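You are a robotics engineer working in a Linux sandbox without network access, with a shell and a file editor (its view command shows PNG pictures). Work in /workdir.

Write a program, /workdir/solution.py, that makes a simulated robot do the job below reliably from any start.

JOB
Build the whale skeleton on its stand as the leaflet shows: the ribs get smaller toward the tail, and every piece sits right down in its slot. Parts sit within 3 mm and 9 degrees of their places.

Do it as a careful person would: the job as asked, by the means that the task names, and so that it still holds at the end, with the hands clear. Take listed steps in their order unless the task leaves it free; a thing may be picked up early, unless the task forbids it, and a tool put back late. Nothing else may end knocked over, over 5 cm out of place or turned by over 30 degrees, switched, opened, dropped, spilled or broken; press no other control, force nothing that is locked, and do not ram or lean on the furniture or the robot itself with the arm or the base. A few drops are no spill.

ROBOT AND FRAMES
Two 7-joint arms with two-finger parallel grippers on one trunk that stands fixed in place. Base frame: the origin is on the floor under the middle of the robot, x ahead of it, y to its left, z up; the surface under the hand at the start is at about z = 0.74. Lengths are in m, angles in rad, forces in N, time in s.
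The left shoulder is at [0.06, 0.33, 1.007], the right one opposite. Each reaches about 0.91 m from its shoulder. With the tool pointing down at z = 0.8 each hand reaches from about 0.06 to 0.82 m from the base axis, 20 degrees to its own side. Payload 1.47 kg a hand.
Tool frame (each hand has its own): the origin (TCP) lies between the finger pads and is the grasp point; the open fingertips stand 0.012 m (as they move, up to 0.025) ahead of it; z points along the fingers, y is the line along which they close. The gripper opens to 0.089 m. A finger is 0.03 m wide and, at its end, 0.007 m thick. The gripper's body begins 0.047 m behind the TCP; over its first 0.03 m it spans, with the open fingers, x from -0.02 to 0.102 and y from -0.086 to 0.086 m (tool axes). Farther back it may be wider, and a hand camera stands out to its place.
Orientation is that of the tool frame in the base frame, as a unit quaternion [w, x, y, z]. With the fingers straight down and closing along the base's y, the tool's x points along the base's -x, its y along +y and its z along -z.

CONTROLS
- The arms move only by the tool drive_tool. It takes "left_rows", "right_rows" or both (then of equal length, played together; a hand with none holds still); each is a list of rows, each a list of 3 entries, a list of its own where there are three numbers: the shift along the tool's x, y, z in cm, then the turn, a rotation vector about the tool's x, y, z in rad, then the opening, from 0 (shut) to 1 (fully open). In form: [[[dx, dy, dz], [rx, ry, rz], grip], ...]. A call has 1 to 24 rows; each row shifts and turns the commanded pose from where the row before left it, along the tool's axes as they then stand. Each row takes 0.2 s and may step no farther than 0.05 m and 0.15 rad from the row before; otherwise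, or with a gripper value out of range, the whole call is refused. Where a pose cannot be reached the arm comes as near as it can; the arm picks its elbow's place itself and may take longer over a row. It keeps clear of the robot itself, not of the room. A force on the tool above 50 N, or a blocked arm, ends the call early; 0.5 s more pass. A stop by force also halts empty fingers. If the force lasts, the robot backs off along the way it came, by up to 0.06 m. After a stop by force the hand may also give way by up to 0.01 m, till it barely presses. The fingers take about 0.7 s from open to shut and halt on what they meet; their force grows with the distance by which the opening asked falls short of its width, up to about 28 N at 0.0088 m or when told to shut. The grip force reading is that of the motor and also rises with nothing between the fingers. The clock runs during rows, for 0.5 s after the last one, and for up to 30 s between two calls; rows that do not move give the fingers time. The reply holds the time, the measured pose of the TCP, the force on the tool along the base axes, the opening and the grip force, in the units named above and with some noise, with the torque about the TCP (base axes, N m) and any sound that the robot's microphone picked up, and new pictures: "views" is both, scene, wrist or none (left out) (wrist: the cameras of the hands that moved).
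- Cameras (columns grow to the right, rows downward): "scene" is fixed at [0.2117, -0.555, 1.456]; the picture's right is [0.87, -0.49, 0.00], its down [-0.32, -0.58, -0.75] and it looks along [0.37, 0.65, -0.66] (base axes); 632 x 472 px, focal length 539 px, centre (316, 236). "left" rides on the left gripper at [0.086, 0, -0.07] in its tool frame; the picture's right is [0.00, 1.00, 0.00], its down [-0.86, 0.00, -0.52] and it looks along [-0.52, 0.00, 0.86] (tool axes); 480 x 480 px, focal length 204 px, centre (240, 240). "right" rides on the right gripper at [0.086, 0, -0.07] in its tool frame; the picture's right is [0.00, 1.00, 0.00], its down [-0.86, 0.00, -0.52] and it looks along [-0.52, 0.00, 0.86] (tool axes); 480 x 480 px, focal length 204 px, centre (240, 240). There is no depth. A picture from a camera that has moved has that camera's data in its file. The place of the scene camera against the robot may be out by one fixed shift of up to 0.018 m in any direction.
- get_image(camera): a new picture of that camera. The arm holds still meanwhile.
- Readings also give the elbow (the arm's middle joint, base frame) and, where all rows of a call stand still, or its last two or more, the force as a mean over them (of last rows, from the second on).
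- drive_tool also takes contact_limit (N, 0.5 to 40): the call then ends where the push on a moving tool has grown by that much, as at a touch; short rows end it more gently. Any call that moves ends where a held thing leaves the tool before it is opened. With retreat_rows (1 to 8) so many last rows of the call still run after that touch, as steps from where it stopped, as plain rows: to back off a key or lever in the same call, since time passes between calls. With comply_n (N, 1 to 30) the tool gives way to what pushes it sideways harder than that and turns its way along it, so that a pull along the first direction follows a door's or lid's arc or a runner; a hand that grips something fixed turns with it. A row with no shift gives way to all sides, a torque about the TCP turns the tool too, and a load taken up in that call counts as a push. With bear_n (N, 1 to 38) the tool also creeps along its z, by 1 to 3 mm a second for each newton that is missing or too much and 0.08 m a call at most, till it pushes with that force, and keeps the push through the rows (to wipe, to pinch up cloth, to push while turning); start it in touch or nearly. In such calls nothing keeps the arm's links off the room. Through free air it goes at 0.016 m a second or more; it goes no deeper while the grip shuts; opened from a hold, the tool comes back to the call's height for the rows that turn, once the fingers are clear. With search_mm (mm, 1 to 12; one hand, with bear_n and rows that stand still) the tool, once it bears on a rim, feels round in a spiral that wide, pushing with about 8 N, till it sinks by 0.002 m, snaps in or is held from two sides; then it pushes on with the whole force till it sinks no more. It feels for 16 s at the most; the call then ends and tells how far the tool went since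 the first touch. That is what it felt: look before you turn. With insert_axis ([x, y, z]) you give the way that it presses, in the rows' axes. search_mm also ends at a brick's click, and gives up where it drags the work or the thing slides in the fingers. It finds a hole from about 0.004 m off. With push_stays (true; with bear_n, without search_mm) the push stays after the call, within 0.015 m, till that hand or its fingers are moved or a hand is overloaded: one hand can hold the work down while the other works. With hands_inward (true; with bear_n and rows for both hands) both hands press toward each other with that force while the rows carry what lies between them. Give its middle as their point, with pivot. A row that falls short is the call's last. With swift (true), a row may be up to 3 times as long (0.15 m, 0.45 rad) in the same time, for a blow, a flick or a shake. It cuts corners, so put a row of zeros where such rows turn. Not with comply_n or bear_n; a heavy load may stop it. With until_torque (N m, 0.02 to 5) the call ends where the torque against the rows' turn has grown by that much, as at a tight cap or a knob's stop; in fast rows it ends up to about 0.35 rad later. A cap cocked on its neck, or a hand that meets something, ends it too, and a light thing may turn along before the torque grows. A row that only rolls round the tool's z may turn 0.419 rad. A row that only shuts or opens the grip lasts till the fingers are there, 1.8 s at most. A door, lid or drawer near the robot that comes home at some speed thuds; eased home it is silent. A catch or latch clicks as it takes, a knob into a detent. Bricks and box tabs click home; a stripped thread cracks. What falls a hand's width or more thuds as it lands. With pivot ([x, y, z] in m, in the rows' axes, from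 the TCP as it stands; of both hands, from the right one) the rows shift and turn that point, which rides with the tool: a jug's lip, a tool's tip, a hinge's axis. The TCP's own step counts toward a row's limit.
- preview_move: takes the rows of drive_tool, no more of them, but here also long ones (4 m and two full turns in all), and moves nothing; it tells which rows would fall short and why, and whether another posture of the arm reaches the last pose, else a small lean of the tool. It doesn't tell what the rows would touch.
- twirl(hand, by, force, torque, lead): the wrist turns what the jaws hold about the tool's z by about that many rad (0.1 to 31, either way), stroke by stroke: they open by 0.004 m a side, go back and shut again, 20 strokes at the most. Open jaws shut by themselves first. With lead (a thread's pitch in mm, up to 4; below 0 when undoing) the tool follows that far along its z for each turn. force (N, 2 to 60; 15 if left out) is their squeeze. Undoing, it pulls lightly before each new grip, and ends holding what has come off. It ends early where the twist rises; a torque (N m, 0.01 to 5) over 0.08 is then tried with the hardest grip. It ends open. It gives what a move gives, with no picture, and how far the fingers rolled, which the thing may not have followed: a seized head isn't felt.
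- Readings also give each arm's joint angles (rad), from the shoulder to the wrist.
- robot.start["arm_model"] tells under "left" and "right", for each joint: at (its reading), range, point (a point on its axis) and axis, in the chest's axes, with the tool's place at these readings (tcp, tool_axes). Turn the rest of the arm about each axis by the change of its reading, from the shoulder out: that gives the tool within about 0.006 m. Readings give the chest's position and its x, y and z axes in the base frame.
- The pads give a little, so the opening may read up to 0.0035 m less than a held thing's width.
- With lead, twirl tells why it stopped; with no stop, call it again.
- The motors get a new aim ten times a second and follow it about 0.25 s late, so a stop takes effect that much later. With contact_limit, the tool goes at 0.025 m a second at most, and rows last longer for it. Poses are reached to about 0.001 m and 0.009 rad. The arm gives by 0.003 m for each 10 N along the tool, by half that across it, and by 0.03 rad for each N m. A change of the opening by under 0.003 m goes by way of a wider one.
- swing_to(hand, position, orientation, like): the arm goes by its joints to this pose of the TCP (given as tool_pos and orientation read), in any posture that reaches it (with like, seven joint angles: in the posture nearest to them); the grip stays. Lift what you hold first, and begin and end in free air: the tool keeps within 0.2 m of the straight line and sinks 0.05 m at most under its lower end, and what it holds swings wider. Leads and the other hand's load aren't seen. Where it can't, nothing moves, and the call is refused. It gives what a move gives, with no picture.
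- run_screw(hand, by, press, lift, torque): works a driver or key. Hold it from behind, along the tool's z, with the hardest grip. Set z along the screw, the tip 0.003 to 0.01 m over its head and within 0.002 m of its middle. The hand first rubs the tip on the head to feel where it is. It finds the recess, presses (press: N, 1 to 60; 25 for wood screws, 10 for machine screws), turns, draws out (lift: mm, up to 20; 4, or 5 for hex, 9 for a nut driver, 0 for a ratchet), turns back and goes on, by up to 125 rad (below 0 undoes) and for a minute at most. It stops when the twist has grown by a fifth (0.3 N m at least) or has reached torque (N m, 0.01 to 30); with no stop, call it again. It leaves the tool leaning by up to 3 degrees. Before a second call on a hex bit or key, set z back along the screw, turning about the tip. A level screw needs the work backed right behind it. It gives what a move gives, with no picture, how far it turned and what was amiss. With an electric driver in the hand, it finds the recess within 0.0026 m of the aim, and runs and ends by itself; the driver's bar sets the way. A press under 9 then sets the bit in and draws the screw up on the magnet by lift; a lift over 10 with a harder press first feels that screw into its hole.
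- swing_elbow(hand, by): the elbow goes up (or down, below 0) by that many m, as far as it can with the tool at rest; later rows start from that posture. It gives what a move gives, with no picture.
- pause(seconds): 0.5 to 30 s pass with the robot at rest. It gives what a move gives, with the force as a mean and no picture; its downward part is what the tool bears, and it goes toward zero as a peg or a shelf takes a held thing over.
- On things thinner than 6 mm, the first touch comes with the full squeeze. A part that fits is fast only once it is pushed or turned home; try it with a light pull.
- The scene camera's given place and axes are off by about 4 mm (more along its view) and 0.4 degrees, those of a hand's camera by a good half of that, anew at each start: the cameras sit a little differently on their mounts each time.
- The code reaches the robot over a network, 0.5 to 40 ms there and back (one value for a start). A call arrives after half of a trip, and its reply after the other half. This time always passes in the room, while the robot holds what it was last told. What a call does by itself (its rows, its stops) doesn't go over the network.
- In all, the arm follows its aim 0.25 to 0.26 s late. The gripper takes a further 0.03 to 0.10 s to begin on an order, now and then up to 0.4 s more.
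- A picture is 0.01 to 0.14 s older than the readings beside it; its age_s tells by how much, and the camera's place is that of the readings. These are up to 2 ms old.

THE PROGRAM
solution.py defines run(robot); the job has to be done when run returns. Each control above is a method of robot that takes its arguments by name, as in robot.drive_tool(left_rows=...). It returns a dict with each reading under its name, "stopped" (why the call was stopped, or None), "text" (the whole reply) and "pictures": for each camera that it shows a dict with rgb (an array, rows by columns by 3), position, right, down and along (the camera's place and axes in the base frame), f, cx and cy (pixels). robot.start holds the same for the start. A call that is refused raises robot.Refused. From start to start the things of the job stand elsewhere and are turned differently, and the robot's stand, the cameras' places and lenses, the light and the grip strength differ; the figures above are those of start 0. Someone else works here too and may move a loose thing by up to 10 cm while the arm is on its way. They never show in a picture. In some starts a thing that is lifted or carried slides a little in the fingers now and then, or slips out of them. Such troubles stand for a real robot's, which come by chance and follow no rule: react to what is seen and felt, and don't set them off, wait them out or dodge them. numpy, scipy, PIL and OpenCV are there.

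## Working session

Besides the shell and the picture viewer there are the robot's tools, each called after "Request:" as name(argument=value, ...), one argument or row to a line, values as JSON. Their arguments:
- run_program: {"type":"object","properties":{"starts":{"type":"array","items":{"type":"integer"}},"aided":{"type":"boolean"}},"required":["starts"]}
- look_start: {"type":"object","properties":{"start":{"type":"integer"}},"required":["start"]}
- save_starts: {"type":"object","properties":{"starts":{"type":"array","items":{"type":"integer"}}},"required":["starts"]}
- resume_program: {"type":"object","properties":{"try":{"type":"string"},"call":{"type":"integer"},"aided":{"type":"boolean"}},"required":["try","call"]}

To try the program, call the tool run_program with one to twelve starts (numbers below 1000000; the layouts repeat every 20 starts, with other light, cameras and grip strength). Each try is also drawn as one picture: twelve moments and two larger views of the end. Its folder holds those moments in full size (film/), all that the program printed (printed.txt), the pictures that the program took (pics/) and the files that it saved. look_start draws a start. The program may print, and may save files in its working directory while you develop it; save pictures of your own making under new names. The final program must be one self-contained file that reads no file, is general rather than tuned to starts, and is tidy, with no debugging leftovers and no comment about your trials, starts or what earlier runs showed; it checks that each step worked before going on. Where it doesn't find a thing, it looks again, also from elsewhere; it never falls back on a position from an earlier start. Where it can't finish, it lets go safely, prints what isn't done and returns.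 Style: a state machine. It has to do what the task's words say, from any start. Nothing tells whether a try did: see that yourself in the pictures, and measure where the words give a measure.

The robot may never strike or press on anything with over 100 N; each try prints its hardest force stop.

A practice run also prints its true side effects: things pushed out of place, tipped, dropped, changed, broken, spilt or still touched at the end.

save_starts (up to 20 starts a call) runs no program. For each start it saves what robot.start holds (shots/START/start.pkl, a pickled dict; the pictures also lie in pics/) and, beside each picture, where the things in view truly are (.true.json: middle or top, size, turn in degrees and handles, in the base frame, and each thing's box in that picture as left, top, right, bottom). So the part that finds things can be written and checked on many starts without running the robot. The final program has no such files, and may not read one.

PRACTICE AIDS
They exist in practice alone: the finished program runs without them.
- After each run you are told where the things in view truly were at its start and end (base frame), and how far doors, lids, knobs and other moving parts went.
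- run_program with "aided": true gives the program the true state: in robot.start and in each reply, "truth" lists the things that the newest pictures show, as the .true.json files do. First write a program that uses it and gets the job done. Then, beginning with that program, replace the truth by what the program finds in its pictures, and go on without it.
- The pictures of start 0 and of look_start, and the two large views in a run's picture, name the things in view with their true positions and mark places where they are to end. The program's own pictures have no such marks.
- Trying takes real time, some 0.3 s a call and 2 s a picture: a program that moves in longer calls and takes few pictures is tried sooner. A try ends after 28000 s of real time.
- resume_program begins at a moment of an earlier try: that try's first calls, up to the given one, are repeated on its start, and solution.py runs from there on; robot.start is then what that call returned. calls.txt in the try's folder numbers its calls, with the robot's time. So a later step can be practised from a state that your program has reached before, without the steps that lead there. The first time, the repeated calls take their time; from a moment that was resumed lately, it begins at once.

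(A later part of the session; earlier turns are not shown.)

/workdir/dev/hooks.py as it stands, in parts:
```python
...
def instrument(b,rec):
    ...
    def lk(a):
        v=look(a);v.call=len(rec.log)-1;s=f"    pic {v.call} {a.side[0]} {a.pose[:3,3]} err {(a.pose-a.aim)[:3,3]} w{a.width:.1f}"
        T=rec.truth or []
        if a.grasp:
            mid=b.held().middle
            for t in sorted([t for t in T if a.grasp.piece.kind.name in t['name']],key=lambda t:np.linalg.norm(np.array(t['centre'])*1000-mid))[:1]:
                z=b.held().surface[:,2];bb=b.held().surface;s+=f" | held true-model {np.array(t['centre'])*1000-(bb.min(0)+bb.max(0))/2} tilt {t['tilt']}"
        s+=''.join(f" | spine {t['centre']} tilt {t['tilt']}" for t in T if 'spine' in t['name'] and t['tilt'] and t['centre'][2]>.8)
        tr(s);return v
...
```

Request:
run_program(
  starts=[20,21,22,23,24,25,26,27,28,29],
  aided=true,
)

```text
start 20: the program ran to its end; ended at 997 s after 634 calls; force stops 0; side effects: none; picture: runs/025_start20/film.png
truly, at the start (base frame, m): stand leg middle [0.59, 0.27, 0.807], turned -90.0 degrees; stand leg middle [0.59, 0.195, 0.807], turned -90.0 degrees; whale spine middle [0.65, 0.115, 0.771], turned -90.0 degrees; flipper piece middle [0.59, 0.02, 0.787], turned -90.0 degrees; large rib middle [0.39, 0.45, 0.797], turned -90.0 degrees; large rib middle [0.47, 0.36, 0.797], turned -90.0 degrees; large rib middle [0.55, 0.45, 0.797], turned -90.0 degrees; medium rib middle [0.47, 0.455, 0.789], turned -90.0 degrees; medium rib middle [0.55, 0.355, 0.789], turned -90.0 degrees; small rib middle [0.39, 0.355, 0.781], turned -90.0 degrees; small rib middle [0.63, 0.41, 0.781], turned -90.0 degrees; wide tail bone middle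 [0.38, 0.26, 0.772], turned -90.0 degrees; wide tail bone middle [0.38, 0.11, 0.772], turned -90.0 degrees; wide tail bone middle [0.38, 0.035, 0.772], turned -90.0 degrees; narrow tail bone middle [0.38, 0.185, 0.768], turned -90.0 degrees; narrow tail bone middle [0.38, -0.035, 0.768], turned -90.0 degrees
truly, at the end (base frame, m): stand leg middle [0.485, 0.047, 0.817], turned 180.0 degrees; stand leg middle [0.485, 0.173, 0.817], turned -180.0 degrees; whale spine middle [0.485, 0.115, 0.861], turned -90.0 degrees; flipper piece middle [0.485, 0.2, 0.854], turned 0.0 degrees; large rib middle [0.485, 0.147, 0.854], turned -179.0 degrees; large rib middle [0.485, 0.165, 0.853], turned 0.0 degrees; large rib middle [0.484, 0.182, 0.851], turned -180.0 degrees; medium rib middle [0.485, 0.128, 0.863], turned -179.0 degrees; medium rib middle [0.485, 0.111, 0.864], turned 0.0 degrees; small rib middle [0.485, 0.075, 0.87], turned 0.0 degrees; small rib middle [0.485, 0.093, 0.871], turned -179.0 degrees; wide tail bone middle [0.486, 0.021, 0.875], turned 1.0 degrees; wide tail bone middle [0.485, 0.057, 0.88], turned -180.0 degrees; wide tail bone middle [0.485, 0.039, 0.878], turned -180.0 degrees; narrow tail bone middle [0.486, 0.002, 0.868], turned 0.0 degrees; narrow tail bone middle [0.485, -0.015, 0.864], turned 1.0 degrees
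rear leg, insert: the piece does not go in
rear leg, insert: the piece does not go in
rear leg, insert: the piece does not go in
rear leg, insert: the piece does not go in
rear leg, insert: the piece does not go in
large rib in notch 3, insert: the piece does not go in
The whale is built.
calls 635 real 1754

start 21: the program ran to its end; ended at 1064 s after 642 calls; force stops 0; side effects: none; picture: runs/025_start21/film.png
truly, at the start (base frame, m): stand leg middle [0.54, 0.12, 0.807], turned -90.0 degrees; stand leg middle [0.54, 0.045, 0.807], turned -90.0 degrees; whale spine middle [0.6, -0.035, 0.771], turned -90.0 degrees; flipper piece middle [0.54, -0.13, 0.787], turned -90.0 degrees; large rib middle [0.34, 0.3, 0.797], turned -90.0 degrees; large rib middle [0.42, 0.21, 0.797], turned -90.0 degrees; large rib middle [0.5, 0.3, 0.797], turned -90.0 degrees; medium rib middle [0.42, 0.305, 0.789], turned -90.0 degrees; medium rib middle [0.5, 0.205, 0.789], turned -90.0 degrees; small rib middle [0.34, 0.205, 0.781], turned -90.0 degrees; small rib middle [0.58, 0.26, 0.781], turned -90.0 degrees; wide tail bone middle [0.33, 0.11, 0.772], turned -90.0 degrees; wide tail bone middle [0.33, -0.04, 0.772], turned -90.0 degrees; wide tail bone middle [0.33, -0.115, 0.772], turned -90.0 degrees; narrow tail bone middle [0.33, 0.035, 0.768], turned -90.0 degrees; narrow tail bone middle [0.33, -0.185, 0.768], turned -90.0 degrees
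truly, at the end (base frame, m): stand leg middle [0.435, -0.1, 0.817], turned -180.0 degrees; stand leg middle [0.435, 0.026, 0.817], turned -180.0 degrees; whale spine middle [0.436, -0.03, 0.867], turned -89.0 degrees; large rib middle [0.435, 0.001, 0.857], turned 1.0 degrees; large rib middle [0.435, 0.019, 0.854], turned 1.0 degrees; medium rib middle [0.435, -0.016, 0.868], turned 1.0 degrees; medium rib middle [0.436, -0.034, 0.87], turned 1.0 degrees; small rib middle [0.436, -0.069, 0.88], turned 1.0 degrees; small rib middle [0.436, -0.051, 0.879], turned 0.0 degrees; wide tail bone middle [0.437, -0.123, 0.89], turned 1.0 degrees; wide tail bone middle [0.436, -0.086, 0.891], turned -179.0 degrees; wide tail bone middle [0.437, -0.105, 0.891], turned -179.0 degrees; narrow tail bone middle [0.437, -0.141, 0.885], turned -179.0 degrees; narrow tail bone middle [0.437, -0.16, 0.883], turned -179.0 degrees; whale jaw middle [0.434, 0.123, 0.856], turned -89.0 degrees; whale skull middle [0.477, -0.328, 0.764], turned -90.0 degrees
skull, align: the stand is not where it was
skull, align: the stand is not where it was
skull, insert: the stand is not where it was
skull, align: the stand is not where it was
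skull, insert: the stand is not where it was
skull, align: the stand is not where it was
skull, put_back: the arm fell short
skull, align: the stand is not where it was
Not done: skull
calls 643 real 1874

start 22: the program ran to its end; ended at 895 s after 561 calls; force stops 0; side effects: none; picture: runs/025_start22/film.png
truly, at the start (base frame, m): stand leg middle [0.59, 0.12, 0.807], turned -90.0 degrees; stand leg middle [0.59, 0.045, 0.807], turned -90.0 degrees; whale spine middle [0.65, -0.035, 0.771], turned -90.0 degrees; flipper piece middle [0.59, -0.13, 0.787], turned -90.0 degrees; large rib middle [0.39, 0.3, 0.797], turned -90.0 degrees; large rib middle [0.47, 0.21, 0.797], turned -90.0 degrees; large rib middle [0.55, 0.3, 0.797], turned -90.0 degrees; medium rib middle [0.47, 0.305, 0.789], turned -90.0 degrees; medium rib middle [0.55, 0.205, 0.789], turned -90.0 degrees; small rib middle [0.39, 0.205, 0.781], turned -90.0 degrees; small rib middle [0.63, 0.26, 0.781], turned -90.0 degrees; wide tail bone middle [0.38, 0.11, 0.772], turned -90.0 degrees; wide tail bone middle [0.38, -0.04, 0.772], turned -90.0 degrees; wide tail bone middle [0.38, -0.115, 0.772], turned -90.0 degrees; narrow tail bone middle [0.38, 0.035, 0.768], turned -90.0 degrees; narrow tail bone middle [0.38, -0.185, 0.768], turned -90.0 degrees
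truly, at the end (base frame, m): stand leg middle [0.485, -0.103, 0.817], turned -180.0 degrees; stand leg middle [0.485, 0.023, 0.817], turned -180.0 degrees; whale spine middle [0.485, -0.035, 0.861], turned -90.0 degrees; flipper piece middle [0.484, 0.05, 0.854], turned -180.0 degrees; large rib middle [0.485, -0.004, 0.854], turned 0.0 degrees; large rib middle [0.485, 0.014, 0.853], turned 1.0 degrees; large rib middle [0.485, 0.032, 0.851], turned -179.0 degrees; medium rib middle [0.485, -0.04, 0.864], turned 1.0 degrees; medium rib middle [0.485, -0.022, 0.863], turned 0.0 degrees; small rib middle [0.485, -0.076, 0.87], turned 0.0 degrees; small rib middle [0.485, -0.058, 0.871], turned 1.0 degrees; wide tail bone middle [0.486, -0.13, 0.875], turned 1.0 degrees; wide tail bone middle [0.485, -0.112, 0.878], turned -180.0 degrees; wide tail bone middle [0.485, -0.094, 0.88], turned -180.0 degrees; narrow tail bone middle [0.485, -0.148, 0.868], turned 180.0 degrees; narrow tail bone middle [0.485, -0.166, 0.864], turned 180.0 degrees
The whale is built.
calls 562 real 1522

start 23: the program ran to its end; ended at 943 s after 572 calls; force stops 0; side effects: none; picture: runs/025_start23/film.png
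truly, at the start (base frame, m): stand leg middle [0.69, 0.27, 0.807], turned -90.0 degrees; stand leg middle [0.69, 0.195, 0.807], turned -90.0 degrees; whale spine middle [0.75, 0.115, 0.771], turned -90.0 degrees; flipper piece middle [0.69, 0.02, 0.787], turned -90.0 degrees; large rib middle [0.49, 0.45, 0.797], turned -90.0 degrees; large rib middle [0.57, 0.36, 0.797], turned -90.0 degrees; large rib middle [0.65, 0.45, 0.797], turned -90.0 degrees; medium rib middle [0.57, 0.455, 0.789], turned -90.0 degrees; medium rib middle [0.65, 0.355, 0.789], turned -90.0 degrees; small rib middle [0.49, 0.355, 0.781], turned -90.0 degrees; small rib middle [0.73, 0.41, 0.781], turned -90.0 degrees; wide tail bone middle [0.48, 0.26, 0.772], turned -90.0 degrees; wide tail bone middle [0.48, 0.11, 0.772], turned -90.0 degrees; wide tail bone middle [0.48, 0.035, 0.772], turned -90.0 degrees; narrow tail bone middle [0.48, 0.185, 0.768], turned -90.0 degrees; narrow tail bone middle [0.48, -0.035, 0.768], turned -90.0 degrees
truly, at the end (base frame, m): stand leg middle [0.585, 0.173, 0.817], turned -180.0 degrees; stand leg middle [0.585, 0.047, 0.817], turned 180.0 degrees; whale spine middle [0.585, 0.115, 0.861], turned -90.0 degrees; flipper piece middle [0.585, 0.2, 0.854], turned 180.0 degrees; large rib middle [0.585, 0.146, 0.854], turned 180.0 degrees; large rib middle [0.585, 0.182, 0.851], turned 180.0 degrees; large rib middle [0.585, 0.164, 0.853], turned 180.0 degrees; medium rib middle [0.585, 0.128, 0.863], turned 180.0 degrees; medium rib middle [0.585, 0.111, 0.864], turned 0.0 degrees; small rib middle [0.585, 0.093, 0.871], turned 0.0 degrees; small rib middle [0.585, 0.074, 0.87], turned 0.0 degrees; wide tail bone middle [0.585, 0.056, 0.88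], turned 0.0 degrees; wide tail bone middle [0.585, 0.038, 0.878], turned 180.0 degrees; wide tail bone middle [0.585, 0.02, 0.875], turned 180.0 degrees; narrow tail bone middle [0.585, 0.002, 0.868], turned 0.0 degrees; narrow tail bone middle [0.585, -0.016, 0.864], turned 1.0 degrees
spine, align: the piece is not in the fingers as it should be
The whale is built.
calls 573 real 1701

start 24: the program ran to its end; ended at 928 s after 571 calls; force stops 0; side effects: none; picture: runs/025_start24/film.png
truly, at the start (base frame, m): stand leg middle [0.64, 0.17, 0.807], turned -90.0 degrees; stand leg middle [0.64, 0.095, 0.807], turned -90.0 degrees; whale spine middle [0.7, 0.015, 0.771], turned -90.0 degrees; flipper piece middle [0.64, -0.08, 0.787], turned -90.0 degrees; large rib middle [0.44, 0.35, 0.797], turned -90.0 degrees; large rib middle [0.52, 0.26, 0.797], turned -90.0 degrees; large rib middle [0.6, 0.35, 0.797], turned -90.0 degrees; medium rib middle [0.52, 0.355, 0.789], turned -90.0 degrees; medium rib middle [0.6, 0.255, 0.789], turned -90.0 degrees; small rib middle [0.44, 0.255, 0.781], turned -90.0 degrees; small rib middle [0.68, 0.31, 0.781], turned -90.0 degrees; wide tail bone middle [0.43, 0.16, 0.772], turned -90.0 degrees; wide tail bone middle [0.43, 0.01, 0.772], turned -90.0 degrees; wide tail bone middle [0.43, -0.065, 0.772], turned -90.0 degrees; narrow tail bone middle [0.43, 0.085, 0.768], turned -90.0 degrees; narrow tail bone middle [0.43, -0.135, 0.768], turned -90.0 degrees
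truly, at the end (base frame, m): stand leg middle [0.535, -0.053, 0.817], turned -180.0 degrees; stand leg middle [0.535, 0.073, 0.817], turned -180.0 degrees; whale spine middle [0.535, 0.015, 0.861], turned -90.0 degrees; flipper piece middle [0.534, 0.1, 0.854], turned -180.0 degrees; large rib middle [0.535, 0.046, 0.854], turned 0.0 degrees; large rib middle [0.535, 0.064, 0.853], turned 0.0 degrees; large rib middle [0.534, 0.082, 0.851], turned -180.0 degrees; medium rib middle [0.535, 0.01, 0.864], turned 0.0 degrees; medium rib middle [0.534, 0.028, 0.863], turned 0.0 degrees; small rib middle [0.535, -0.008, 0.871], turned 0.0 degrees; small rib middle [0.535, -0.026, 0.87], turned 0.0 degrees; wide tail bone middle [0.535, -0.044, 0.88], turned 0.0 degrees; wide tail bone middle [0.535, -0.062, 0.878], turned 180.0 degrees; wide tail bone middle [0.535, -0.08, 0.875], turned -180.0 degrees; narrow tail bone middle [0.535, -0.098, 0.868], turned -180.0 degrees; narrow tail bone middle [0.535, -0.116, 0.864], turned 180.0 degrees
The whale is built.
calls 572 real 1671

start 25: the program ran to its end; ended at 922 s after 581 calls; force stops 0; side effects: none; picture: runs/025_start25/film.png
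truly, at the start (base frame, m): stand leg middle [0.64, 0.17, 0.807], turned -90.0 degrees; stand leg middle [0.64, 0.095, 0.807], turned -90.0 degrees; whale spine middle [0.7, 0.015, 0.771], turned -90.0 degrees; flipper piece middle [0.64, -0.08, 0.787], turned -90.0 degrees; large rib middle [0.44, 0.35, 0.797], turned -90.0 degrees; large rib middle [0.52, 0.26, 0.797], turned -90.0 degrees; large rib middle [0.6, 0.35, 0.797], turned -90.0 degrees; medium rib middle [0.52, 0.355, 0.789], turned -90.0 degrees; medium rib middle [0.6, 0.255, 0.789], turned -90.0 degrees; small rib middle [0.44, 0.255, 0.781], turned -90.0 degrees; small rib middle [0.68, 0.31, 0.781], turned -90.0 degrees; wide tail bone middle [0.43, 0.16, 0.772], turned -90.0 degrees; wide tail bone middle [0.43, 0.01, 0.772], turned -90.0 degrees; wide tail bone middle [0.43, -0.065, 0.772], turned -90.0 degrees; narrow tail bone middle [0.43, 0.085, 0.768], turned -90.0 degrees; narrow tail bone middle [0.43, -0.135, 0.768], turned -90.0 degrees
truly, at the end (base frame, m): stand leg middle [0.535, -0.053, 0.817], turned 180.0 degrees; stand leg middle [0.535, 0.073, 0.817], turned 180.0 degrees; whale spine middle [0.535, 0.015, 0.861], turned -90.0 degrees; flipper piece middle [0.535, 0.1, 0.854], turned -180.0 degrees; large rib middle [0.535, 0.046, 0.854], turned 0.0 degrees; large rib middle [0.535, 0.064, 0.853], turned 0.0 degrees; large rib middle [0.535, 0.082, 0.851], turned 180.0 degrees; medium rib middle [0.535, 0.01, 0.864], turned 0.0 degrees; medium rib middle [0.535, 0.028, 0.863], turned 0.0 degrees; small rib middle [0.535, -0.026, 0.87], turned 0.0 degrees; small rib middle [0.535, -0.008, 0.871], turned 0.0 degrees; wide tail bone middle [0.535, -0.044, 0.88], turned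 0.0 degrees; wide tail bone middle [0.535, -0.062, 0.878], turned -180.0 degrees; wide tail bone middle [0.535, -0.08, 0.875], turned -180.0 degrees; narrow tail bone middle [0.535, -0.098, 0.868], turned -180.0 degrees; narrow tail bone middle [0.535, -0.116, 0.864], turned -180.0 degrees
The whale is built.
calls 582 real 1630

start 26: the program ran to its end; ended at 969 s after 613 calls; force stops 0; side effects: none; picture: runs/025_start26/film.png
truly, at the start (base frame, m): stand leg middle [0.49, 0.22, 0.807], turned -90.0 degrees; stand leg middle [0.49, 0.145, 0.807], turned -90.0 degrees; whale spine middle [0.55, 0.065, 0.771], turned -90.0 degrees; flipper piece middle [0.49, -0.03, 0.787], turned -90.0 degrees; large rib middle [0.29, 0.4, 0.797], turned -90.0 degrees; large rib middle [0.37, 0.31, 0.797], turned -90.0 degrees; large rib middle [0.45, 0.4, 0.797], turned -90.0 degrees; medium rib middle [0.37, 0.405, 0.789], turned -90.0 degrees; medium rib middle [0.45, 0.305, 0.789], turned -90.0 degrees; small rib middle [0.29, 0.305, 0.781], turned -90.0 degrees; small rib middle [0.53, 0.36, 0.781], turned -90.0 degrees; wide tail bone middle [0.28, 0.21, 0.772], turned -90.0 degrees; wide tail bone middle [0.28, 0.06, 0.772], turned -90.0 degrees; wide tail bone middle [0.28, -0.015, 0.772], turned -90.0 degrees; narrow tail bone middle [0.28, 0.135, 0.768], turned -90.0 degrees; narrow tail bone middle [0.28, -0.085, 0.768], turned -90.0 degrees
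truly, at the end (base frame, m): stand leg middle [0.385, -0.003, 0.817], turned -180.0 degrees; stand leg middle [0.385, 0.123, 0.817], turned -180.0 degrees; whale spine middle [0.385, 0.065, 0.861], turned -90.0 degrees; flipper piece middle [0.385, 0.15, 0.854], turned 0.0 degrees; large rib middle [0.385, 0.096, 0.854], turned -180.0 degrees; large rib middle [0.385, 0.114, 0.853], turned 0.0 degrees; large rib middle [0.385, 0.132, 0.851], turned -180.0 degrees; medium rib middle [0.385, 0.078, 0.863], turned -180.0 degrees; medium rib middle [0.385, 0.06, 0.864], turned 0.0 degrees; small rib middle [0.385, 0.024, 0.87], turned 0.0 degrees; small rib middle [0.385, 0.042, 0.871], turned 0.0 degrees; wide tail bone middle [0.385, -0.03, 0.875], turned 0.0 degrees; wide tail bone middle [0.385, 0.006, 0.88], turned -180.0 degrees; wide tail bone middle [0.385, -0.012, 0.878], turned -180.0 degrees; narrow tail bone middle [0.385, -0.048, 0.868], turned 0.0 degrees; narrow tail bone middle [0.385, -0.066, 0.864], turned -1.0 degrees
small rib in notch 7, carry: the piece left the fingers
The whale is built.
calls 614 real 1732

start 27: the program ran to its end; ended at 913 s after 577 calls; force stops 0; side effects: none; picture: runs/025_start27/film.png
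truly, at the start (base frame, m): stand leg middle [0.49, 0.07, 0.807], turned -90.0 degrees; stand leg middle [0.49, -0.005, 0.807], turned -90.0 degrees; whale spine middle [0.55, -0.085, 0.771], turned -90.0 degrees; flipper piece middle [0.49, -0.18, 0.787], turned -90.0 degrees; large rib middle [0.29, 0.25, 0.797], turned -90.0 degrees; large rib middle [0.37, 0.16, 0.797], turned -90.0 degrees; large rib middle [0.45, 0.25, 0.797], turned -90.0 degrees; medium rib middle [0.37, 0.255, 0.789], turned -90.0 degrees; medium rib middle [0.45, 0.155, 0.789], turned -90.0 degrees; small rib middle [0.29, 0.155, 0.781], turned -90.0 degrees; small rib middle [0.53, 0.21, 0.781], turned -90.0 degrees; wide tail bone middle [0.28, 0.06, 0.772], turned -90.0 degrees; wide tail bone middle [0.28, -0.09, 0.772], turned -90.0 degrees; wide tail bone middle [0.28, -0.165, 0.772], turned -90.0 degrees; narrow tail bone middle [0.28, -0.015, 0.768], turned -90.0 degrees; narrow tail bone middle [0.28, -0.235, 0.768], turned -90.0 degrees
truly, at the end (base frame, m): stand leg middle [0.385, -0.153, 0.817], turned 180.0 degrees; stand leg middle [0.385, -0.027, 0.817], turned -180.0 degrees; whale spine middle [0.385, -0.085, 0.861], turned -90.0 degrees; flipper piece middle [0.385, 0.0, 0.854], turned 180.0 degrees; large rib middle [0.385, -0.054, 0.854], turned 0.0 degrees; large rib middle [0.385, -0.036, 0.853], turned 0.0 degrees; large rib middle [0.385, -0.018, 0.851], turned -180.0 degrees; medium rib middle [0.385, -0.072, 0.863], turned 0.0 degrees; medium rib middle [0.385, -0.09, 0.864], turned 0.0 degrees; small rib middle [0.385, -0.126, 0.87], turned 180.0 degrees; small rib middle [0.385, -0.108, 0.871], turned 0.0 degrees; wide tail bone middle [0.385,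 -0.18, 0.875], turned 180.0 degrees; wide tail bone middle [0.385, -0.144, 0.88], turned 180.0 degrees; wide tail bone middle [0.385, -0.162, 0.878], turned 180.0 degrees; narrow tail bone middle [0.385, -0.198, 0.868], turned 179.0 degrees; narrow tail bone middle [0.385, -0.216, 0.864], turned 179.0 degrees
The whale is built.
calls 578 real 1594

start 28: the program ran to its end; ended at 915 s after 567 calls; force stops 0; side effects: none; picture: runs/025_start28/film.png
truly, at the start (base frame, m): stand leg middle [0.59, 0.17, 0.807], turned -90.0 degrees; stand leg middle [0.59, 0.095, 0.807], turned -90.0 degrees; whale spine middle [0.65, 0.015, 0.771], turned -90.0 degrees; flipper piece middle [0.59, -0.08, 0.787], turned -90.0 degrees; large rib middle [0.39, 0.35, 0.797], turned -90.0 degrees; large rib middle [0.47, 0.26, 0.797], turned -90.0 degrees; large rib middle [0.55, 0.35, 0.797], turned -90.0 degrees; medium rib middle [0.47, 0.355, 0.789], turned -90.0 degrees; medium rib middle [0.55, 0.255, 0.789], turned -90.0 degrees; small rib middle [0.39, 0.255, 0.781], turned -90.0 degrees; small rib middle [0.63, 0.31, 0.781], turned -90.0 degrees; wide tail bone middle [0.38, 0.16, 0.772], turned -90.0 degrees; wide tail bone middle [0.38, 0.01, 0.772], turned -90.0 degrees; wide tail bone middle [0.38, -0.065, 0.772], turned -90.0 degrees; narrow tail bone middle [0.38, 0.085, 0.768], turned -90.0 degrees; narrow tail bone middle [0.38, -0.135, 0.768], turned -90.0 degrees
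truly, at the end (base frame, m): stand leg middle [0.485, -0.053, 0.817], turned -180.0 degrees; stand leg middle [0.485, 0.073, 0.817], turned -180.0 degrees; whale spine middle [0.485, 0.015, 0.861], turned -90.0 degrees; flipper piece middle [0.485, 0.1, 0.854], turned 0.0 degrees; large rib middle [0.485, 0.046, 0.854], turned 0.0 degrees; large rib middle [0.485, 0.064, 0.853], turned 0.0 degrees; large rib middle [0.485, 0.082, 0.851], turned -180.0 degrees; medium rib middle [0.485, 0.01, 0.864], turned 0.0 degrees; medium rib middle [0.485, 0.028, 0.863], turned 0.0 degrees; small rib middle [0.485, -0.008, 0.871], turned 0.0 degrees; small rib middle [0.486, -0.026, 0.87], turned 0.0 degrees; wide tail bone middle [0.485, -0.044, 0.88], turned 0.0 degrees; wide tail bone middle [0.486, -0.062, 0.878], turned -180.0 degrees; wide tail bone middle [0.486, -0.08, 0.875], turned -180.0 degrees; narrow tail bone middle [0.486, -0.116, 0.864], turned -179.0 degrees; narrow tail bone middle [0.485, -0.098, 0.868], turned -180.0 degrees
The whale is built.
calls 568 real 1564

start 29: the program ran to its end; ended at 944 s after 603 calls; force stops 0; side effects: none; picture: runs/025_start29/film.png
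truly, at the start (base frame, m): stand leg middle [0.59, 0.12, 0.807], turned -90.0 degrees; stand leg middle [0.59, 0.045, 0.807], turned -90.0 degrees; whale spine middle [0.65, -0.035, 0.771], turned -90.0 degrees; flipper piece middle [0.59, -0.13, 0.787], turned -90.0 degrees; large rib middle [0.39, 0.3, 0.797], turned -90.0 degrees; large rib middle [0.47, 0.21, 0.797], turned -90.0 degrees; large rib middle [0.55, 0.3, 0.797], turned -90.0 degrees; medium rib middle [0.47, 0.305, 0.789], turned -90.0 degrees; medium rib middle [0.55, 0.205, 0.789], turned -90.0 degrees; small rib middle [0.39, 0.205, 0.781], turned -90.0 degrees; small rib middle [0.63, 0.26, 0.781], turned -90.0 degrees; wide tail bone middle [0.38, 0.11, 0.772], turned -90.0 degrees; wide tail bone middle [0.38, -0.04, 0.772], turned -90.0 degrees; wide tail bone middle [0.38, -0.115, 0.772], turned -90.0 degrees; narrow tail bone middle [0.38, 0.035, 0.768], turned -90.0 degrees; narrow tail bone middle [0.38, -0.185, 0.768], turned -90.0 degrees
truly, at the end (base frame, m): stand leg middle [0.485, -0.103, 0.817], turned 180.0 degrees; stand leg middle [0.485, 0.023, 0.817], turned 180.0 degrees; whale spine middle [0.485, -0.035, 0.861], turned -90.0 degrees; flipper piece middle [0.485, 0.05, 0.854], turned 180.0 degrees; large rib middle [0.485, -0.004, 0.854], turned 0.0 degrees; large rib middle [0.485, 0.014, 0.853], turned 0.0 degrees; large rib middle [0.485, 0.032, 0.851], turned 180.0 degrees; medium rib middle [0.485, -0.04, 0.864], turned 0.0 degrees; medium rib middle [0.485, -0.022, 0.863], turned 0.0 degrees; small rib middle [0.485, -0.076, 0.87], turned 0.0 degrees; small rib middle [0.485, -0.058, 0.871], turned 0.0 degrees; wide tail bone middle [0.485, -0.13, 0.875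], turned 0.0 degrees; wide tail bone middle [0.485, -0.094, 0.88], turned 179.0 degrees; wide tail bone middle [0.484, -0.112, 0.878], turned 180.0 degrees; narrow tail bone middle [0.484, -0.148, 0.868], turned -179.0 degrees; narrow tail bone middle [0.484, -0.166, 0.864], turned 180.0 degrees
The whale is built.
calls 604 real 1767
```

```bash
cd /workdir; awk '/approach jaw/{f=1} f' runs/025_start21/trace.txt | cut -c1-165 | sed 's/held true-model/htm/' | head -75
```

```text
[489 764s] approach jaw
      right cost -0.72 lean 0 0 yaw -90 -90 w 56 open 70 tool [ 0.   -9.   13.82] at [ 575.12 -334.22  761.54]
    pic 493 r [ 575.2 -352.4  824.8] err [ 0.28  1.19 -0.65] w69.9
      fit approach     jaw        v1 s 1.06 n416  [-0.12  0.19  0.09] [0.39 0.11 0.09]
[493 774s] grip 
[496 779s] lift 
    pic 498 r [ 575.5 -353.3  796. ] err [0.51 0.3  0.  ] w56.5
      fit see_held     jaw        v1 s 0.96 n502  [-0.06 -0.11 -0.38] [ 0.31 -0.64 -0.18]
[498 781s] carry 
[500 790s] align 
    pic 501 r [435.2  99.7 904.9] err [ 0.14  0.2  -0.89] w55.8
      fit see_held     jaw        v1 s 0.70 n476  [ 0.04 -0.04  2.61] [0.01 0.18 0.01]
      fit follow_stand base       v1 s 0.76 n1482 [-0.17 -0.31 -0.04] [0.   0.   0.07]
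      fit take_aim     fluke      v1 s 0.74 n1252 [-0.01 -0.01 -0.03] [0.   0.   0.01]
[501 790s] insert 
    pic 504 r [434.5  99.1 894.1] err [-0.32  0.5   0.34] w55.8 | spine [0.435, -0.036, 0.862] tilt 1
      fit dip          fluke      v1 s 0.76 n1264 [ 0.01 -0.55  0.09] [-0.41  0.67  0.2 ]
    [504] ledge 24 ok held-seat [-0.02  0.44 26.57] -> [-0.39 -0.04 21.78] goal-seat [-0.01 -0.01]
    pic 508 r [434.2  99.6 881.3] err [-0.82  1.19  0.67] w55.8 | spine [0.435, -0.036, 0.872] tilt 10
      fit dip          fluke      v1 s 0.73 n1388 [ 0.09 -1.4  -0.27] [-9.85  0.56  0.33]
    pic 512 r [434.9  99.5 879.9] err [-0.55  0.89 -0.82] w55.8 | spine [0.435, -0.035, 0.873] tilt 12
      fit dip          fluke      v1 s 0.68 n1401 [ 0.12 -1.17 -0.19] [-9.39  0.55 -0.24]
    pic 516 r [434.1  99.6 881.4] err [-1.42  0.75  0.12] w55.8 | spine [0.435, -0.036, 0.872] tilt 10
      fit dip          fluke      v1 s 0.75 n1385 [ 0.11 -1.14 -0.08] [-9.9   0.33  0.44]
    pic 521 r [435.1  99.4 882. ] err [-0.95  1.03  0.7 ] w55.8 | spine [0.435, -0.036, 0.871] tilt 10
      fit dip          fluke      v1 s 0.75 n1386 [ 0.2  -1.28 -0.07] [-9.63  0.63 -0.25]
    pic 525 r [434.1  99.6 881. ] err [-1.38  0.74 -0.05] w55.8 | spine [0.436, -0.031, 0.867] tilt 6
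      fit dip          fluke      v1 s 0.20 n1314 [ 0.09  0.68 -0.15] [-1.96 -0.17  0.66]
    pic 529 r [434.6  98.4 882. ] err [-0.81 -0.41  0.79] w55.8 | spine [0.436, -0.031, 0.867] tilt 6
      fit dip          fluke      v1 s 0.28 n1463 [0.32 2.27 0.21] [-2.81 -0.01  0.51]
    pic 533 r [433.8  99.4 880.9] err [-1.16  0.32 -0.21] w55.8 | spine [0.436, -0.03, 0.867] tilt 6
      fit dip          fluke      v1 s 0.13 n1391 [ 0.01  0.69 -0.09] [-0.87 -0.16  0.7 ]
    pic 538 r [434.9  99.6 881. ] err [0.08 0.83 0.12] w55.8 | spine [0.436, -0.03, 0.867] tilt 6
      fit dip          fluke      v1 s 0.11 n1309 [0.44 1.26 0.07] [-0.22 -0.89  0.32]
    [538] ledge 12 ok held-seat [ 0.21 -0.34 15.48] -> [0.03 0.42 8.65] goal-seat [-0.01 -0.01]
[541 838s] verify 
    pic 542 r [434.5  98.8 925.5] err [-0.3   0.29  0.78] w61.6 | spine [0.436, -0.03, 0.867] tilt 6
      fit follow_stand base       v1 s 0.31 n1707 [-0.59  0.56 -0.  ] [-0.   -0.    0.35]
      fit fit_seated   jaw        v1 s 1.06 n351  [-0.1  -0.83 -0.63] [ 5.38 -0.33  0.24]
[542 838s] choose 
[542 838s] approach skull
      right cost -0.80 lean 0 0 yaw -90 -90 w 54 open 68 tool [  0.   -13.    14.17] at [ 476.96 -337.98  761.43]
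    pic 546 r [ 474.7 -357.2  827.3] err [-2.32  0.32  1.56] w67.5 | spine [0.436, -0.03, 0.867] tilt 6
      fit approach     skull      v1 s 0.90 n286  [0.08 0.04 0.16] [ 0.6  -0.04  0.07]
[546 844s] grip 
[549 850s] lift 
    pic 551 r [ 476.9 -357.4  796.3] err [-0.13  0.3  -0.  ] w53.8 | spine [0.436, -0.03, 0.867] tilt 6
      fit see_held     skull      v1 s 0.77 n348  [-0.32  0.13 -1.06] [ 0.32  0.52 -0.18]
[551 852s] carry 
[553 860s] align 
    pic 554 r [433.7  90.1 903.2] err [-1.02 -0.24 -2.23] w53.8 | spine [0.436, -0.03, 0.867] tilt 6
      fit see_held     skull      v1 s 0.61 n348  [-0.02  0.01  0.11] [0.02 0.07 0.01]
      fit follow_stand base       v1 s 0.17 n1632 [ 0.2   0.77 -0.  ] [-0.    0.   -0.01]
   !! SETBACK the stand is not where it was -> find_stand tcp [433.7  90.1 903.2] q [ 27.  23.  25. 100. -10.  59. 145.]
[554 860s] find_stand 
    pic 557 r [400.3  -4.3 966.4] err [ 0.13 -0.25  0.53] w53.8 | spine [0.436, -0.03, 0.867] tilt 6
    pic 559 r [ 410.1 -100.2  966.9] err [-0.18 -0.86  1.03] w53.8 | spine [0.436, -0.03, 0.867] tilt 6
      fit follow_stand base       v2 s 0.27 n4311 [ 0.24  2.27 -0.01] [-0.    0.   -0.26]
[559 873s] carry 
[561 885s] align 
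    pic 562 r [436.8  92.3 906.1] err [ 1.25 -0.28  0.57] w53.8 | spine [0.436, -0.03, 0.867] tilt 6
      fit see_held     skull      v1 s 0.66 n322  [ 0.3  -0.2   0.48] [0.57 3.44 0.1 ]
      fit follow_stand base       v1 s 0.18 n1607 [-0.63 -0.78 -0.  ] [-0.    0.    0.22]
   !! SETBACK the stand is not where it was -> find_stand tcp [436.8  92.3 906.1] q [ 18.  25.  35.  99. -16.  61. 149.]
[562 885s] find_stand 
    pic 565 r [399.8  -1.4 965.2] err [-0.59  0.38 -0.66] w53.8 | spine [0.436, -0.03, 0.867] tilt 6
    pic 567 r [400.1 -73.2 965.4] err [-0.29 -0.54 -0.46] w53.8 | spine [0.436, -0.03, 0.867] tilt 6
      fit follow_stand base       v2 s 0.29 n4226 [-0.1   2.23 -0.01] [-0.    0.   -0.09]
[567 898s] carry 
[570 910s] align 
    pic 571 r [436.6  93.7 907.7] err [ 1.   -0.41  1.72] w53.8 | spine [0.436, -0.03, 0.867] tilt 6
      fit see_held     skull      v1 s 0.63 n326  [-0.06 -0.03  0.08] [ 0.28 -0.15  0.  ]
      fit follow_stand base       v1 s 0.26 n1590 [-1.1   0.33  0.01] [-0.    0.    0.44]
      fit take_aim     jaw        v1 s 0.25 n1464 [-0.13  0.15  0.  ] [-0.   -0.    0.11]
[571 910s] insert 
```

```bash
cd /workdir && awk '/approach rear leg/{f=1} /approach spine/{f=0} f' runs/025_start20/trace.txt | cut -c1-165 | sed 's/held true-model/htm/' | head -60; grep -h "ledge 12" runs/025_start2*/trace.txt | head -0; for r in runs/025_start2?; do awk '/approach spine/{exit} /ledge/{printf "%s:%s ", $1,$4} END{print ""}' $r/trace.txt; done
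```

```text
[83 150s] approach rear leg
      left cost 0.28 lean 0 0 yaw 90 -0 w 5 open 19 tool [ 0.   97.07  0.  ] at [590.19 270.22 799.2 ]
    pic 86 l [520.  271.2 932.5] err [-0.22  0.46 -0.66] w19.0
    pic 88 l [589.7 269.9 906.9] err [-0.52 -0.46 -1.24] w19.0
      fit approach     leg        v2 s 0.93 n170  [-0.01 -0.32 -0.1 ] [0.07 0.08 0.49]
[88 161s] grip 
[91 166s] lift 
    pic 93 l [590.3 269.5 878.1] err [ 0.02 -0.1  -0.1 ] w4.7 | htm [0.7  0.2  0.64] tilt 0
      fit see_held     leg        v1 s 0.78 n91   [-0.01  0.13 -0.51] [-0.05 -0.03  0.06]
[93 168s] carry 
[94 172s] align 
    pic 95 l [485.   46.7 890.5] err [ 0.28 -0.84 -1.18] w4.7 | htm [0.35 0.48 0.72] tilt 0
      fit see_held     leg        v1 s 0.64 n80   [-0.02 -0.   -0.23] [ 0.01 -0.03 -0.  ]
      fit follow_stand base       v1 s 0.74 n650  [-0.27  0.04  0.01] [ 0.  -0.   0.1]
[95 172s] insert 
    [97] ledge 12 MISS held-seat [ 0.1  -0.45 14.23] -> [ 0.09 -0.36 12.53] goal-seat [0. 0.]
    [100] ledge 12 MISS held-seat [ 0.1  -0.45 14.23] -> [ 0.99 -1.26 11.23] goal-seat [ 0.   -0.25]
   !! SETBACK the piece does not go in -> align tcp [485.3  46.9 892.2] q [ 27.  12.   7. 114.  -2.  53.  36.]
[101 180s] align 
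    pic 102 l [485.3  46.9 892.2] err [ 0.84 -0.44  0.63] w4.7 | htm [ 0.16  0.31 -0.2 ] tilt 0
      fit see_held     leg        v1 s 0.61 n96   [-0.1   0.14 -3.75] [ 0.18  0.01 -0.03]
      fit follow_stand base       v1 s 0.75 n646  [-0.06 -0.22  0.01] [ 0.   -0.    0.02]
[102 180s] insert 
    [104] ledge 12 MISS held-seat [ 2.81  0.11 16.27] -> [ 2.9  -0.   16.27] goal-seat [2.5 0. ]
    [113] ledge 12 MISS held-seat [ 2.81  0.11 16.27] -> [ 2.6   0.93 15.57] goal-seat [2.5 0. ]
   !! SETBACK the piece does not go in -> align tcp [486.8  49.7 886.6] q [ 26.  13.   7. 115.  -2.  52.  35.]
[114 197s] align 
    pic 115 l [486.8  49.7 886.6] err [ 0.71  0.13 -1.13] w4.7 | htm [-0.19 -0.23 -4.36] tilt 1
      fit see_held     leg        v1 s 0.67 n91   [-0.    0.17  3.84] [0.19 0.   0.  ]
      fit follow_stand base       v1 s 0.76 n660  [-0.11  0.59  0.02] [ 0.   -0.   -0.01]
[115 197s] insert 
    [117] ledge 12 MISS held-seat [-2.83 -0.29 14.22] -> [-2.43 -1.08 12.02] goal-seat [-2.5 -0. ]
    [126] ledge 12 MISS held-seat [-2.83 -0.29 14.22] -> [-2.72  0.53 12.22] goal-seat [-2.5 -0. ]
   !! SETBACK the piece does not go in -> align tcp [481.5  49.1 891.1] q [ 27.  12.   7. 116.  -2.  53.  35.]
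[127 213s] align 
    pic 128 l [481.5  49.1 891.1] err [ 0.31 -1.06 -0.49] w4.6 | htm [-0.76  0.34 -0.02] tilt 1
      fit see_held     leg        v1 s 0.65 n89   [-0.32  0.06  0.2 ] [ 0.08 -0.03  0.01]
      fit follow_stand base       v1 s 0.77 n659  [ 0.22 -0.37  0.01] [ 0.   -0.    0.01]
[128 213s] insert 
    [130] ledge 12 MISS held-seat [ 5.09 -0.24 13.5 ] -> [ 5.29  0.06 12.1 ] goal-seat [5.   0.01]
    [139] ledge 12 MISS held-seat [ 5.09 -0.24 13.5 ] -> [ 5.08  2.16 12.1 ] goal-seat [5.   0.01]
   !! SETBACK the piece does not go in -> align tcp [490.7  49.6 891.6] q [ 26.  13.   7. 114.  -2.  53.  35.]
[140 230s] align 
    pic 141 l [490.7  49.6 891.6] err [ 1.09 -0.66 -0.2 ] w4.6 | htm [-0.59 -0.01 -0.32] tilt 1
      fit see_held     leg        v1 s 0.70 n88   [-0.33 -0.08  0.19] [ 0.2  -0.03 -0.02]
      fit follow_stand base       v1 s 0.74 n636  [-0.    0.22  0.02] [ 0.   -0.   -0.03]
[141 230s] insert 
    [144] ledge 12 MISS held-seat [-4.57  0.32 14.59] -> [-4.87 -0.17 11.49] goal-seat [-5. -0.]
    [153] ledge 12 MISS held-seat [-4.57  0.32 14.59] -> [-4.48  0.75 11.79] goal-seat [-5. -0.]
   !! SETBACK the piece does not go in -> align tcp [479.7  49.3 890.7] q [ 26.  11.   8. 117.  -1.  52.  35.]
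[154 248s] align 
    pic 155 l [479.7  49.3 890.7] err [-0.74 -0.47 -1.31] w5.1 | htm [-0.51  0.61  0.78] tilt 1
      fit see_held     leg        v1 s 0.72 n89   [-0.42  0.08  0.26] [-0.1  -0.05  0.03]
      fit follow_stand base       v1 s 0.77 n649  [ 0.17 -0.22  0.01] [-0.   -0.    0.04]
[155 248s] insert 
    [158] ledge 12 ok held-seat [-0.01  0.26 14.62] -> [ 0.21  0.05 -0.38] goal-seat [0. 0.]
    [158] ledge 12 ok held-seat [-0.01  0.26 14.62] -> [ 0.21  0.05 -0.38] goal-seat [0. 0.]
[160 256s] verify 
    pic 161 l [484.   48.5 918.4] err [-1.45  0.36  0.37] w10.6
      fit follow_stand base       v1 s 0.78 n622  [-0.16 -0.01  0.02] [ 0.   -0.   -0.01]
[73]:ok [73]:ok [97]:MISS [100]:MISS [104]:MISS [113]:MISS [117]:MISS [126]:MISS [130]:MISS [139]:MISS [144]:MISS [153]:MISS [158]:ok [158]:ok 
[74]:ok [74]:ok [100]:MISS [104]:ok 
[73]:ok [73]:ok [95]:MISS [103]:ok 
[74]:MISS [78]:ok [102]:ok [102]:ok 
[73]:MISS [80]:ok [104]:ok [104]:ok 
[77]:MISS [80]:ok [102]:MISS [106]:ok 
[74]:MISS [78]:ok [102]:MISS [105]:ok 
[75]:ok [75]:ok [101]:MISS [104]:ok 
[75]:MISS [79]:ok [101]:MISS [104]:ok 
[73]:MISS [76]:ok [101]:MISS [109]:ok 
```

```bash
cd /workdir && awk '/approach spine/{f=1} /approach large/{f=0} f' runs/025_start23/trace.txt | cut -c1-165 | sed 's/held true-model/htm/' | head -48; echo; awk '/approach small rib in notch 7/{f=1} /approach flipper/{f=0} f' runs/025_start26/trace.txt | cut -c1-165 | sed 's/held true-model/htm/' | grep -v "^    pic" | head -60
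```

```text
[112 205s] approach spine
      left cost 0.52 lean 15 15 yaw 90 90 w 5 open 19 tool [ 8.44 24.1   0.  ] at [749.81 115.76 770.21]
    pic 115 l [679.9 130.7 861.5] err [ 0.09 -0.51  0.09] w19.0
    pic 117 l [750.2 131.2 835.7] err [ 0.39  0.04 -0.71] w19.0
      fit approach     spine      v2 s 0.61 n762  [ 0.13 -0.18  0.25] [-0.16  0.12 -0.08]
[117 219s] grip 
[120 224s] lift 
    pic 122 l [750.4 118.1 808.3] err [ 0.42 -0.1   0.1 ] w5.1 | htm [-0.4   1.04  0.47] tilt 0
      fit see_held     spine      v1 s 0.40 n370  [ 0.26  0.1  -0.08] [ 0.18  0.21 -0.09]
[122 225s] carry 
[123 230s] align 
    pic 124 l [585.1 118.2 909.9] err [ 0.36 -0.31 -0.2 ] w5.1 | htm [-0.23  0.62 -0.3 ] tilt 0
      fit see_held     spine      v1 s 0.17 n361  [ 0.14 -0.03  3.92] [-0.   -0.07 -0.01]
      fit see_held     spine      v1 s 0.16 n371  [0.26 0.04 0.68] [-0.17 -1.97  0.06]
   !! SETBACK the piece is not in the fingers as it should be -> put_back tcp [585.1 118.2 909.9] q [ 19.  18.  -1. 105.  19.  54.  96.]
[124 230s] put_back 
    pic 126 l [749.3 118.8 809.9] err [-0.52  0.81 -0.27] w5.1 | htm [-0.47  1.14 -0.13] tilt 0
      fit see_held     spine      v1 s 0.43 n375  [ 0.04 -0.09 -0.1 ] [0.03 0.02 0.06]
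    [128] ledge 10.0 ok held-seat [164.37  -0.9  -77.39] -> [165.43  -0.23 -89.68] goal-seat [165.06  -0.59]
[130 242s] choose 
[130 242s] approach spine
      left cost 0.60 lean 15 15 yaw -90 -90 w 5 open 19 tool [ 8.44 24.1   0.  ] at [749.94 115.58 770.46]
    pic 134 l [680.4 131.8 862. ] err [0.29 0.48 0.24] w18.8
    pic 136 l [749.9 130.7 836.5] err [-0.21 -0.47 -0.12] w18.8
      fit approach     spine      v2 s 0.77 n991  [ 0.1   0.32 -0.03] [0.17 0.34 0.18]
[136 256s] grip 
[139 261s] lift 
    pic 141 l [750.7 117.3 807.9] err [ 0.52 -0.6  -1.  ] w4.5 | htm [0.43 0.19 0.37] tilt 1
      fit see_held     spine      v1 s 0.72 n357  [-0.13 -0.13 -0.47] [-0.12  0.16  0.04]
[141 263s] carry 
[142 267s] align 
    pic 143 l [585.4 117.8 910.1] err [ 0.67 -0.05 -0.35] w4.5 | htm [-0.43  0.46 -0.06] tilt 0
      fit see_held     spine      v1 s 0.63 n354  [-0.01  0.06  0.18] [0.   0.04 0.01]
      fit follow_stand base       v1 s 0.96 n259  [-0.13 -0.16  0.  ] [-0.   -0.    0.08]
[143 267s] insert 
    [145] ledge 20 ok held-seat [-0.38  0.12 21.99] -> [-0.35 -0.28 14.29] goal-seat [0. 0.]
    [147] ledge 12 ok held-seat [-0.18 -0.28 14.59] -> [0.25 0.02 9.89] goal-seat [0. 0.]
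    [149] ledge 8 ok held-seat [ 0.42  0.12 10.09] -> [ 0.22 -0.08 -0.11] goal-seat [0. 0.]
[151 280s] verify 
    pic 152 l [585.2 117.9 926.4] err [ 0.81 -0.01 -0.22] w10.7
      fit follow_stand base       v1 s 0.76 n621  [ 0.11 -0.07  0.01] [-0.   -0.    0.23]
      fit fit_seated   spine      v1 s 0.66 n360  [-0.13  0.03  0.45] [-0.02  0.11  0.08]
[152 280s] choose 
[152 280s] find_stand 
    pic 156 l [533.9 124.1 965.7] err [ 0.37 -0.3  -0.16] w10.7
    pic 160 l [549.5  74.3 965.9] err [-0.11 -0.18  0.04] w10.7
      fit follow_stand base       v2 s 0.73 n1927 [-0.16  0.01 -0.01] [-0.   -0.    0.02]
      fit dip          spine      v2 s 0.83 n1018 [ 0.02 -0.14 -0.03] [ 0.05 -0.71  0.04]

[261 419s] approach small rib in notch 7
      left cost 0.28 lean 0 0 yaw -0 90 w 12 open 26 tool [-0.   35.55 -8.  ] at [530.18 360.05 780.85]
      fit approach     small rib  v1 s 0.84 n105  [ 0.    0.14 -0.04] [0.01 0.07 0.05]
[265 428s] grip 
[268 433s] lift 
      fit see_held     small rib  v1 s 0.91 n166  [-0.1   0.04 -0.08] [0.06 0.47 0.01]
[270 435s] carry 
   !! SETBACK the piece left the fingers -> dropped tcp [508.2 326.1 996.2] q [ -1.  -5.   2. 118.   0.  67.   9.]
[271 438s] dropped 
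[273 440s] seek 
      fit find_piece   small rib  v6 s 0.84 n381  [ 0.48 -0.17 -0.01] [-0.19 -0.39 -3.88] at [529.9  359.83 783.39]
      fit seek         small rib  v8 s 0.91 n639  [-0.04 -0.05 -0.07] [ 0.23  0.17 -0.36]
[310 495s] choose 
[310 495s] approach small rib in notch 7
      left cost 0.35 lean 0 0 yaw 0 90 w 12 open 26 tool [ 0.   35.55  8.  ] at [529.88 359.77 780.75]
      fit approach     small rib  v1 s 0.84 n108  [-0.09  0.05 -0.02] [-0.06  0.1  -0.03]
[312 500s] grip 
[315 505s] lift 
      fit see_held     small rib  v1 s 0.90 n165  [ 0.1   0.09 -0.16] [-0.16 -0.02 -0.05]
[317 506s] carry 
[319 514s] align 
      fit see_held     small rib  v1 s 0.75 n170  [ 0.01  0.   -0.2 ] [-0.01 -0.01 -0.01]
      fit follow_stand base       v1 s 0.77 n1206 [ 0.    0.29 -0.01] [-0.    0.    0.02]
      fit take_aim     medium rib v1 s 0.73 n920  [ 0.    0.01 -0.01] [-0.    0.    0.01]
[320 514s] insert 
    [323] ledge 24 ok held-seat [ 0.01  0.13 26.91] -> [-0.69 -0.07 15.61] goal-seat [0.   0.01]
    [325] ledge 14 ok held-seat [ 0.31 -0.07 16.91] -> [-0.59 -0.47 11.91] goal-seat [0.   0.01]
    [327] ledge 10 ok held-seat [-0.49 -0.37 12.81] -> [0.51 0.43 2.01] goal-seat [0.   0.01]
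[329 528s] verify 
      fit follow_stand base       v1 s 0.83 n1266 [-0.13 -0.23  0.01] [-0.    0.    0.02]
      fit fit_seated   small rib  v1 s 0.78 n84   [ 0.21  0.08 -0.08] [-0.33 -0.48 -0.51]
[330 528s] choose 
[330 528s] approach small rib in notch 8
      left cost 0.28 lean 0 0 yaw 0 90 w 12 open 26 tool [ 0.   35.55  8.  ] at [289.8  305.34 780.61]
      fit approach     small rib  v1 s 0.85 n102  [ 0.08 -0.22  0.  ] [-0.1  -0.07  0.04]
[334 536s] grip 
[337 542s] lift 
      fit see_held     small rib  v1 s 0.89 n166  [ 0.13  0.14 -0.54] [-0.28  0.52  0.14]
[339 543s] carry 
[341 551s] align 
      fit see_held     small rib  v1 s 0.71 n170  [-0.03  0.01  0.01] [ 0.   -0.01  0.01]
      fit follow_stand base       v1 s 0.70 n1400 [0.06 0.15 0.02] [-0.   -0.    0.06]
      fit take_aim     small rib  v1 s 0.67 n1120 [ 0.04 -0.01  0.01] [-0.   -0.    0.02]
[342 551s] insert 
    [345] ledge 24 ok held-seat [-0.38 -0.29 26.48] -> [ 1.12  0.61 15.78] goal-seat [ 0.04 -0.01]
    [347] ledge 14 ok held-seat [ 0.02  0.61 15.88] -> [-0.68  0.41 12.68] goal-seat [ 0.04 -0.01]
    [349] ledge 10 ok held-seat [ 0.52  0.51 12.78] -> [-0.08 -0.69  1.58] goal-seat [ 0.04 -0.01]
[351 564s] verify 
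      fit follow_stand base       v1 s 0.79 n1404 [-0.   -0.07  0.  ] [-0.    0.   -0.01]
      fit fit_seated   small rib  v1 s 0.75 n88   [ 0.17 -0.34 -0.09] [0.03 0.16 0.25]
[352 564s] choose 
```

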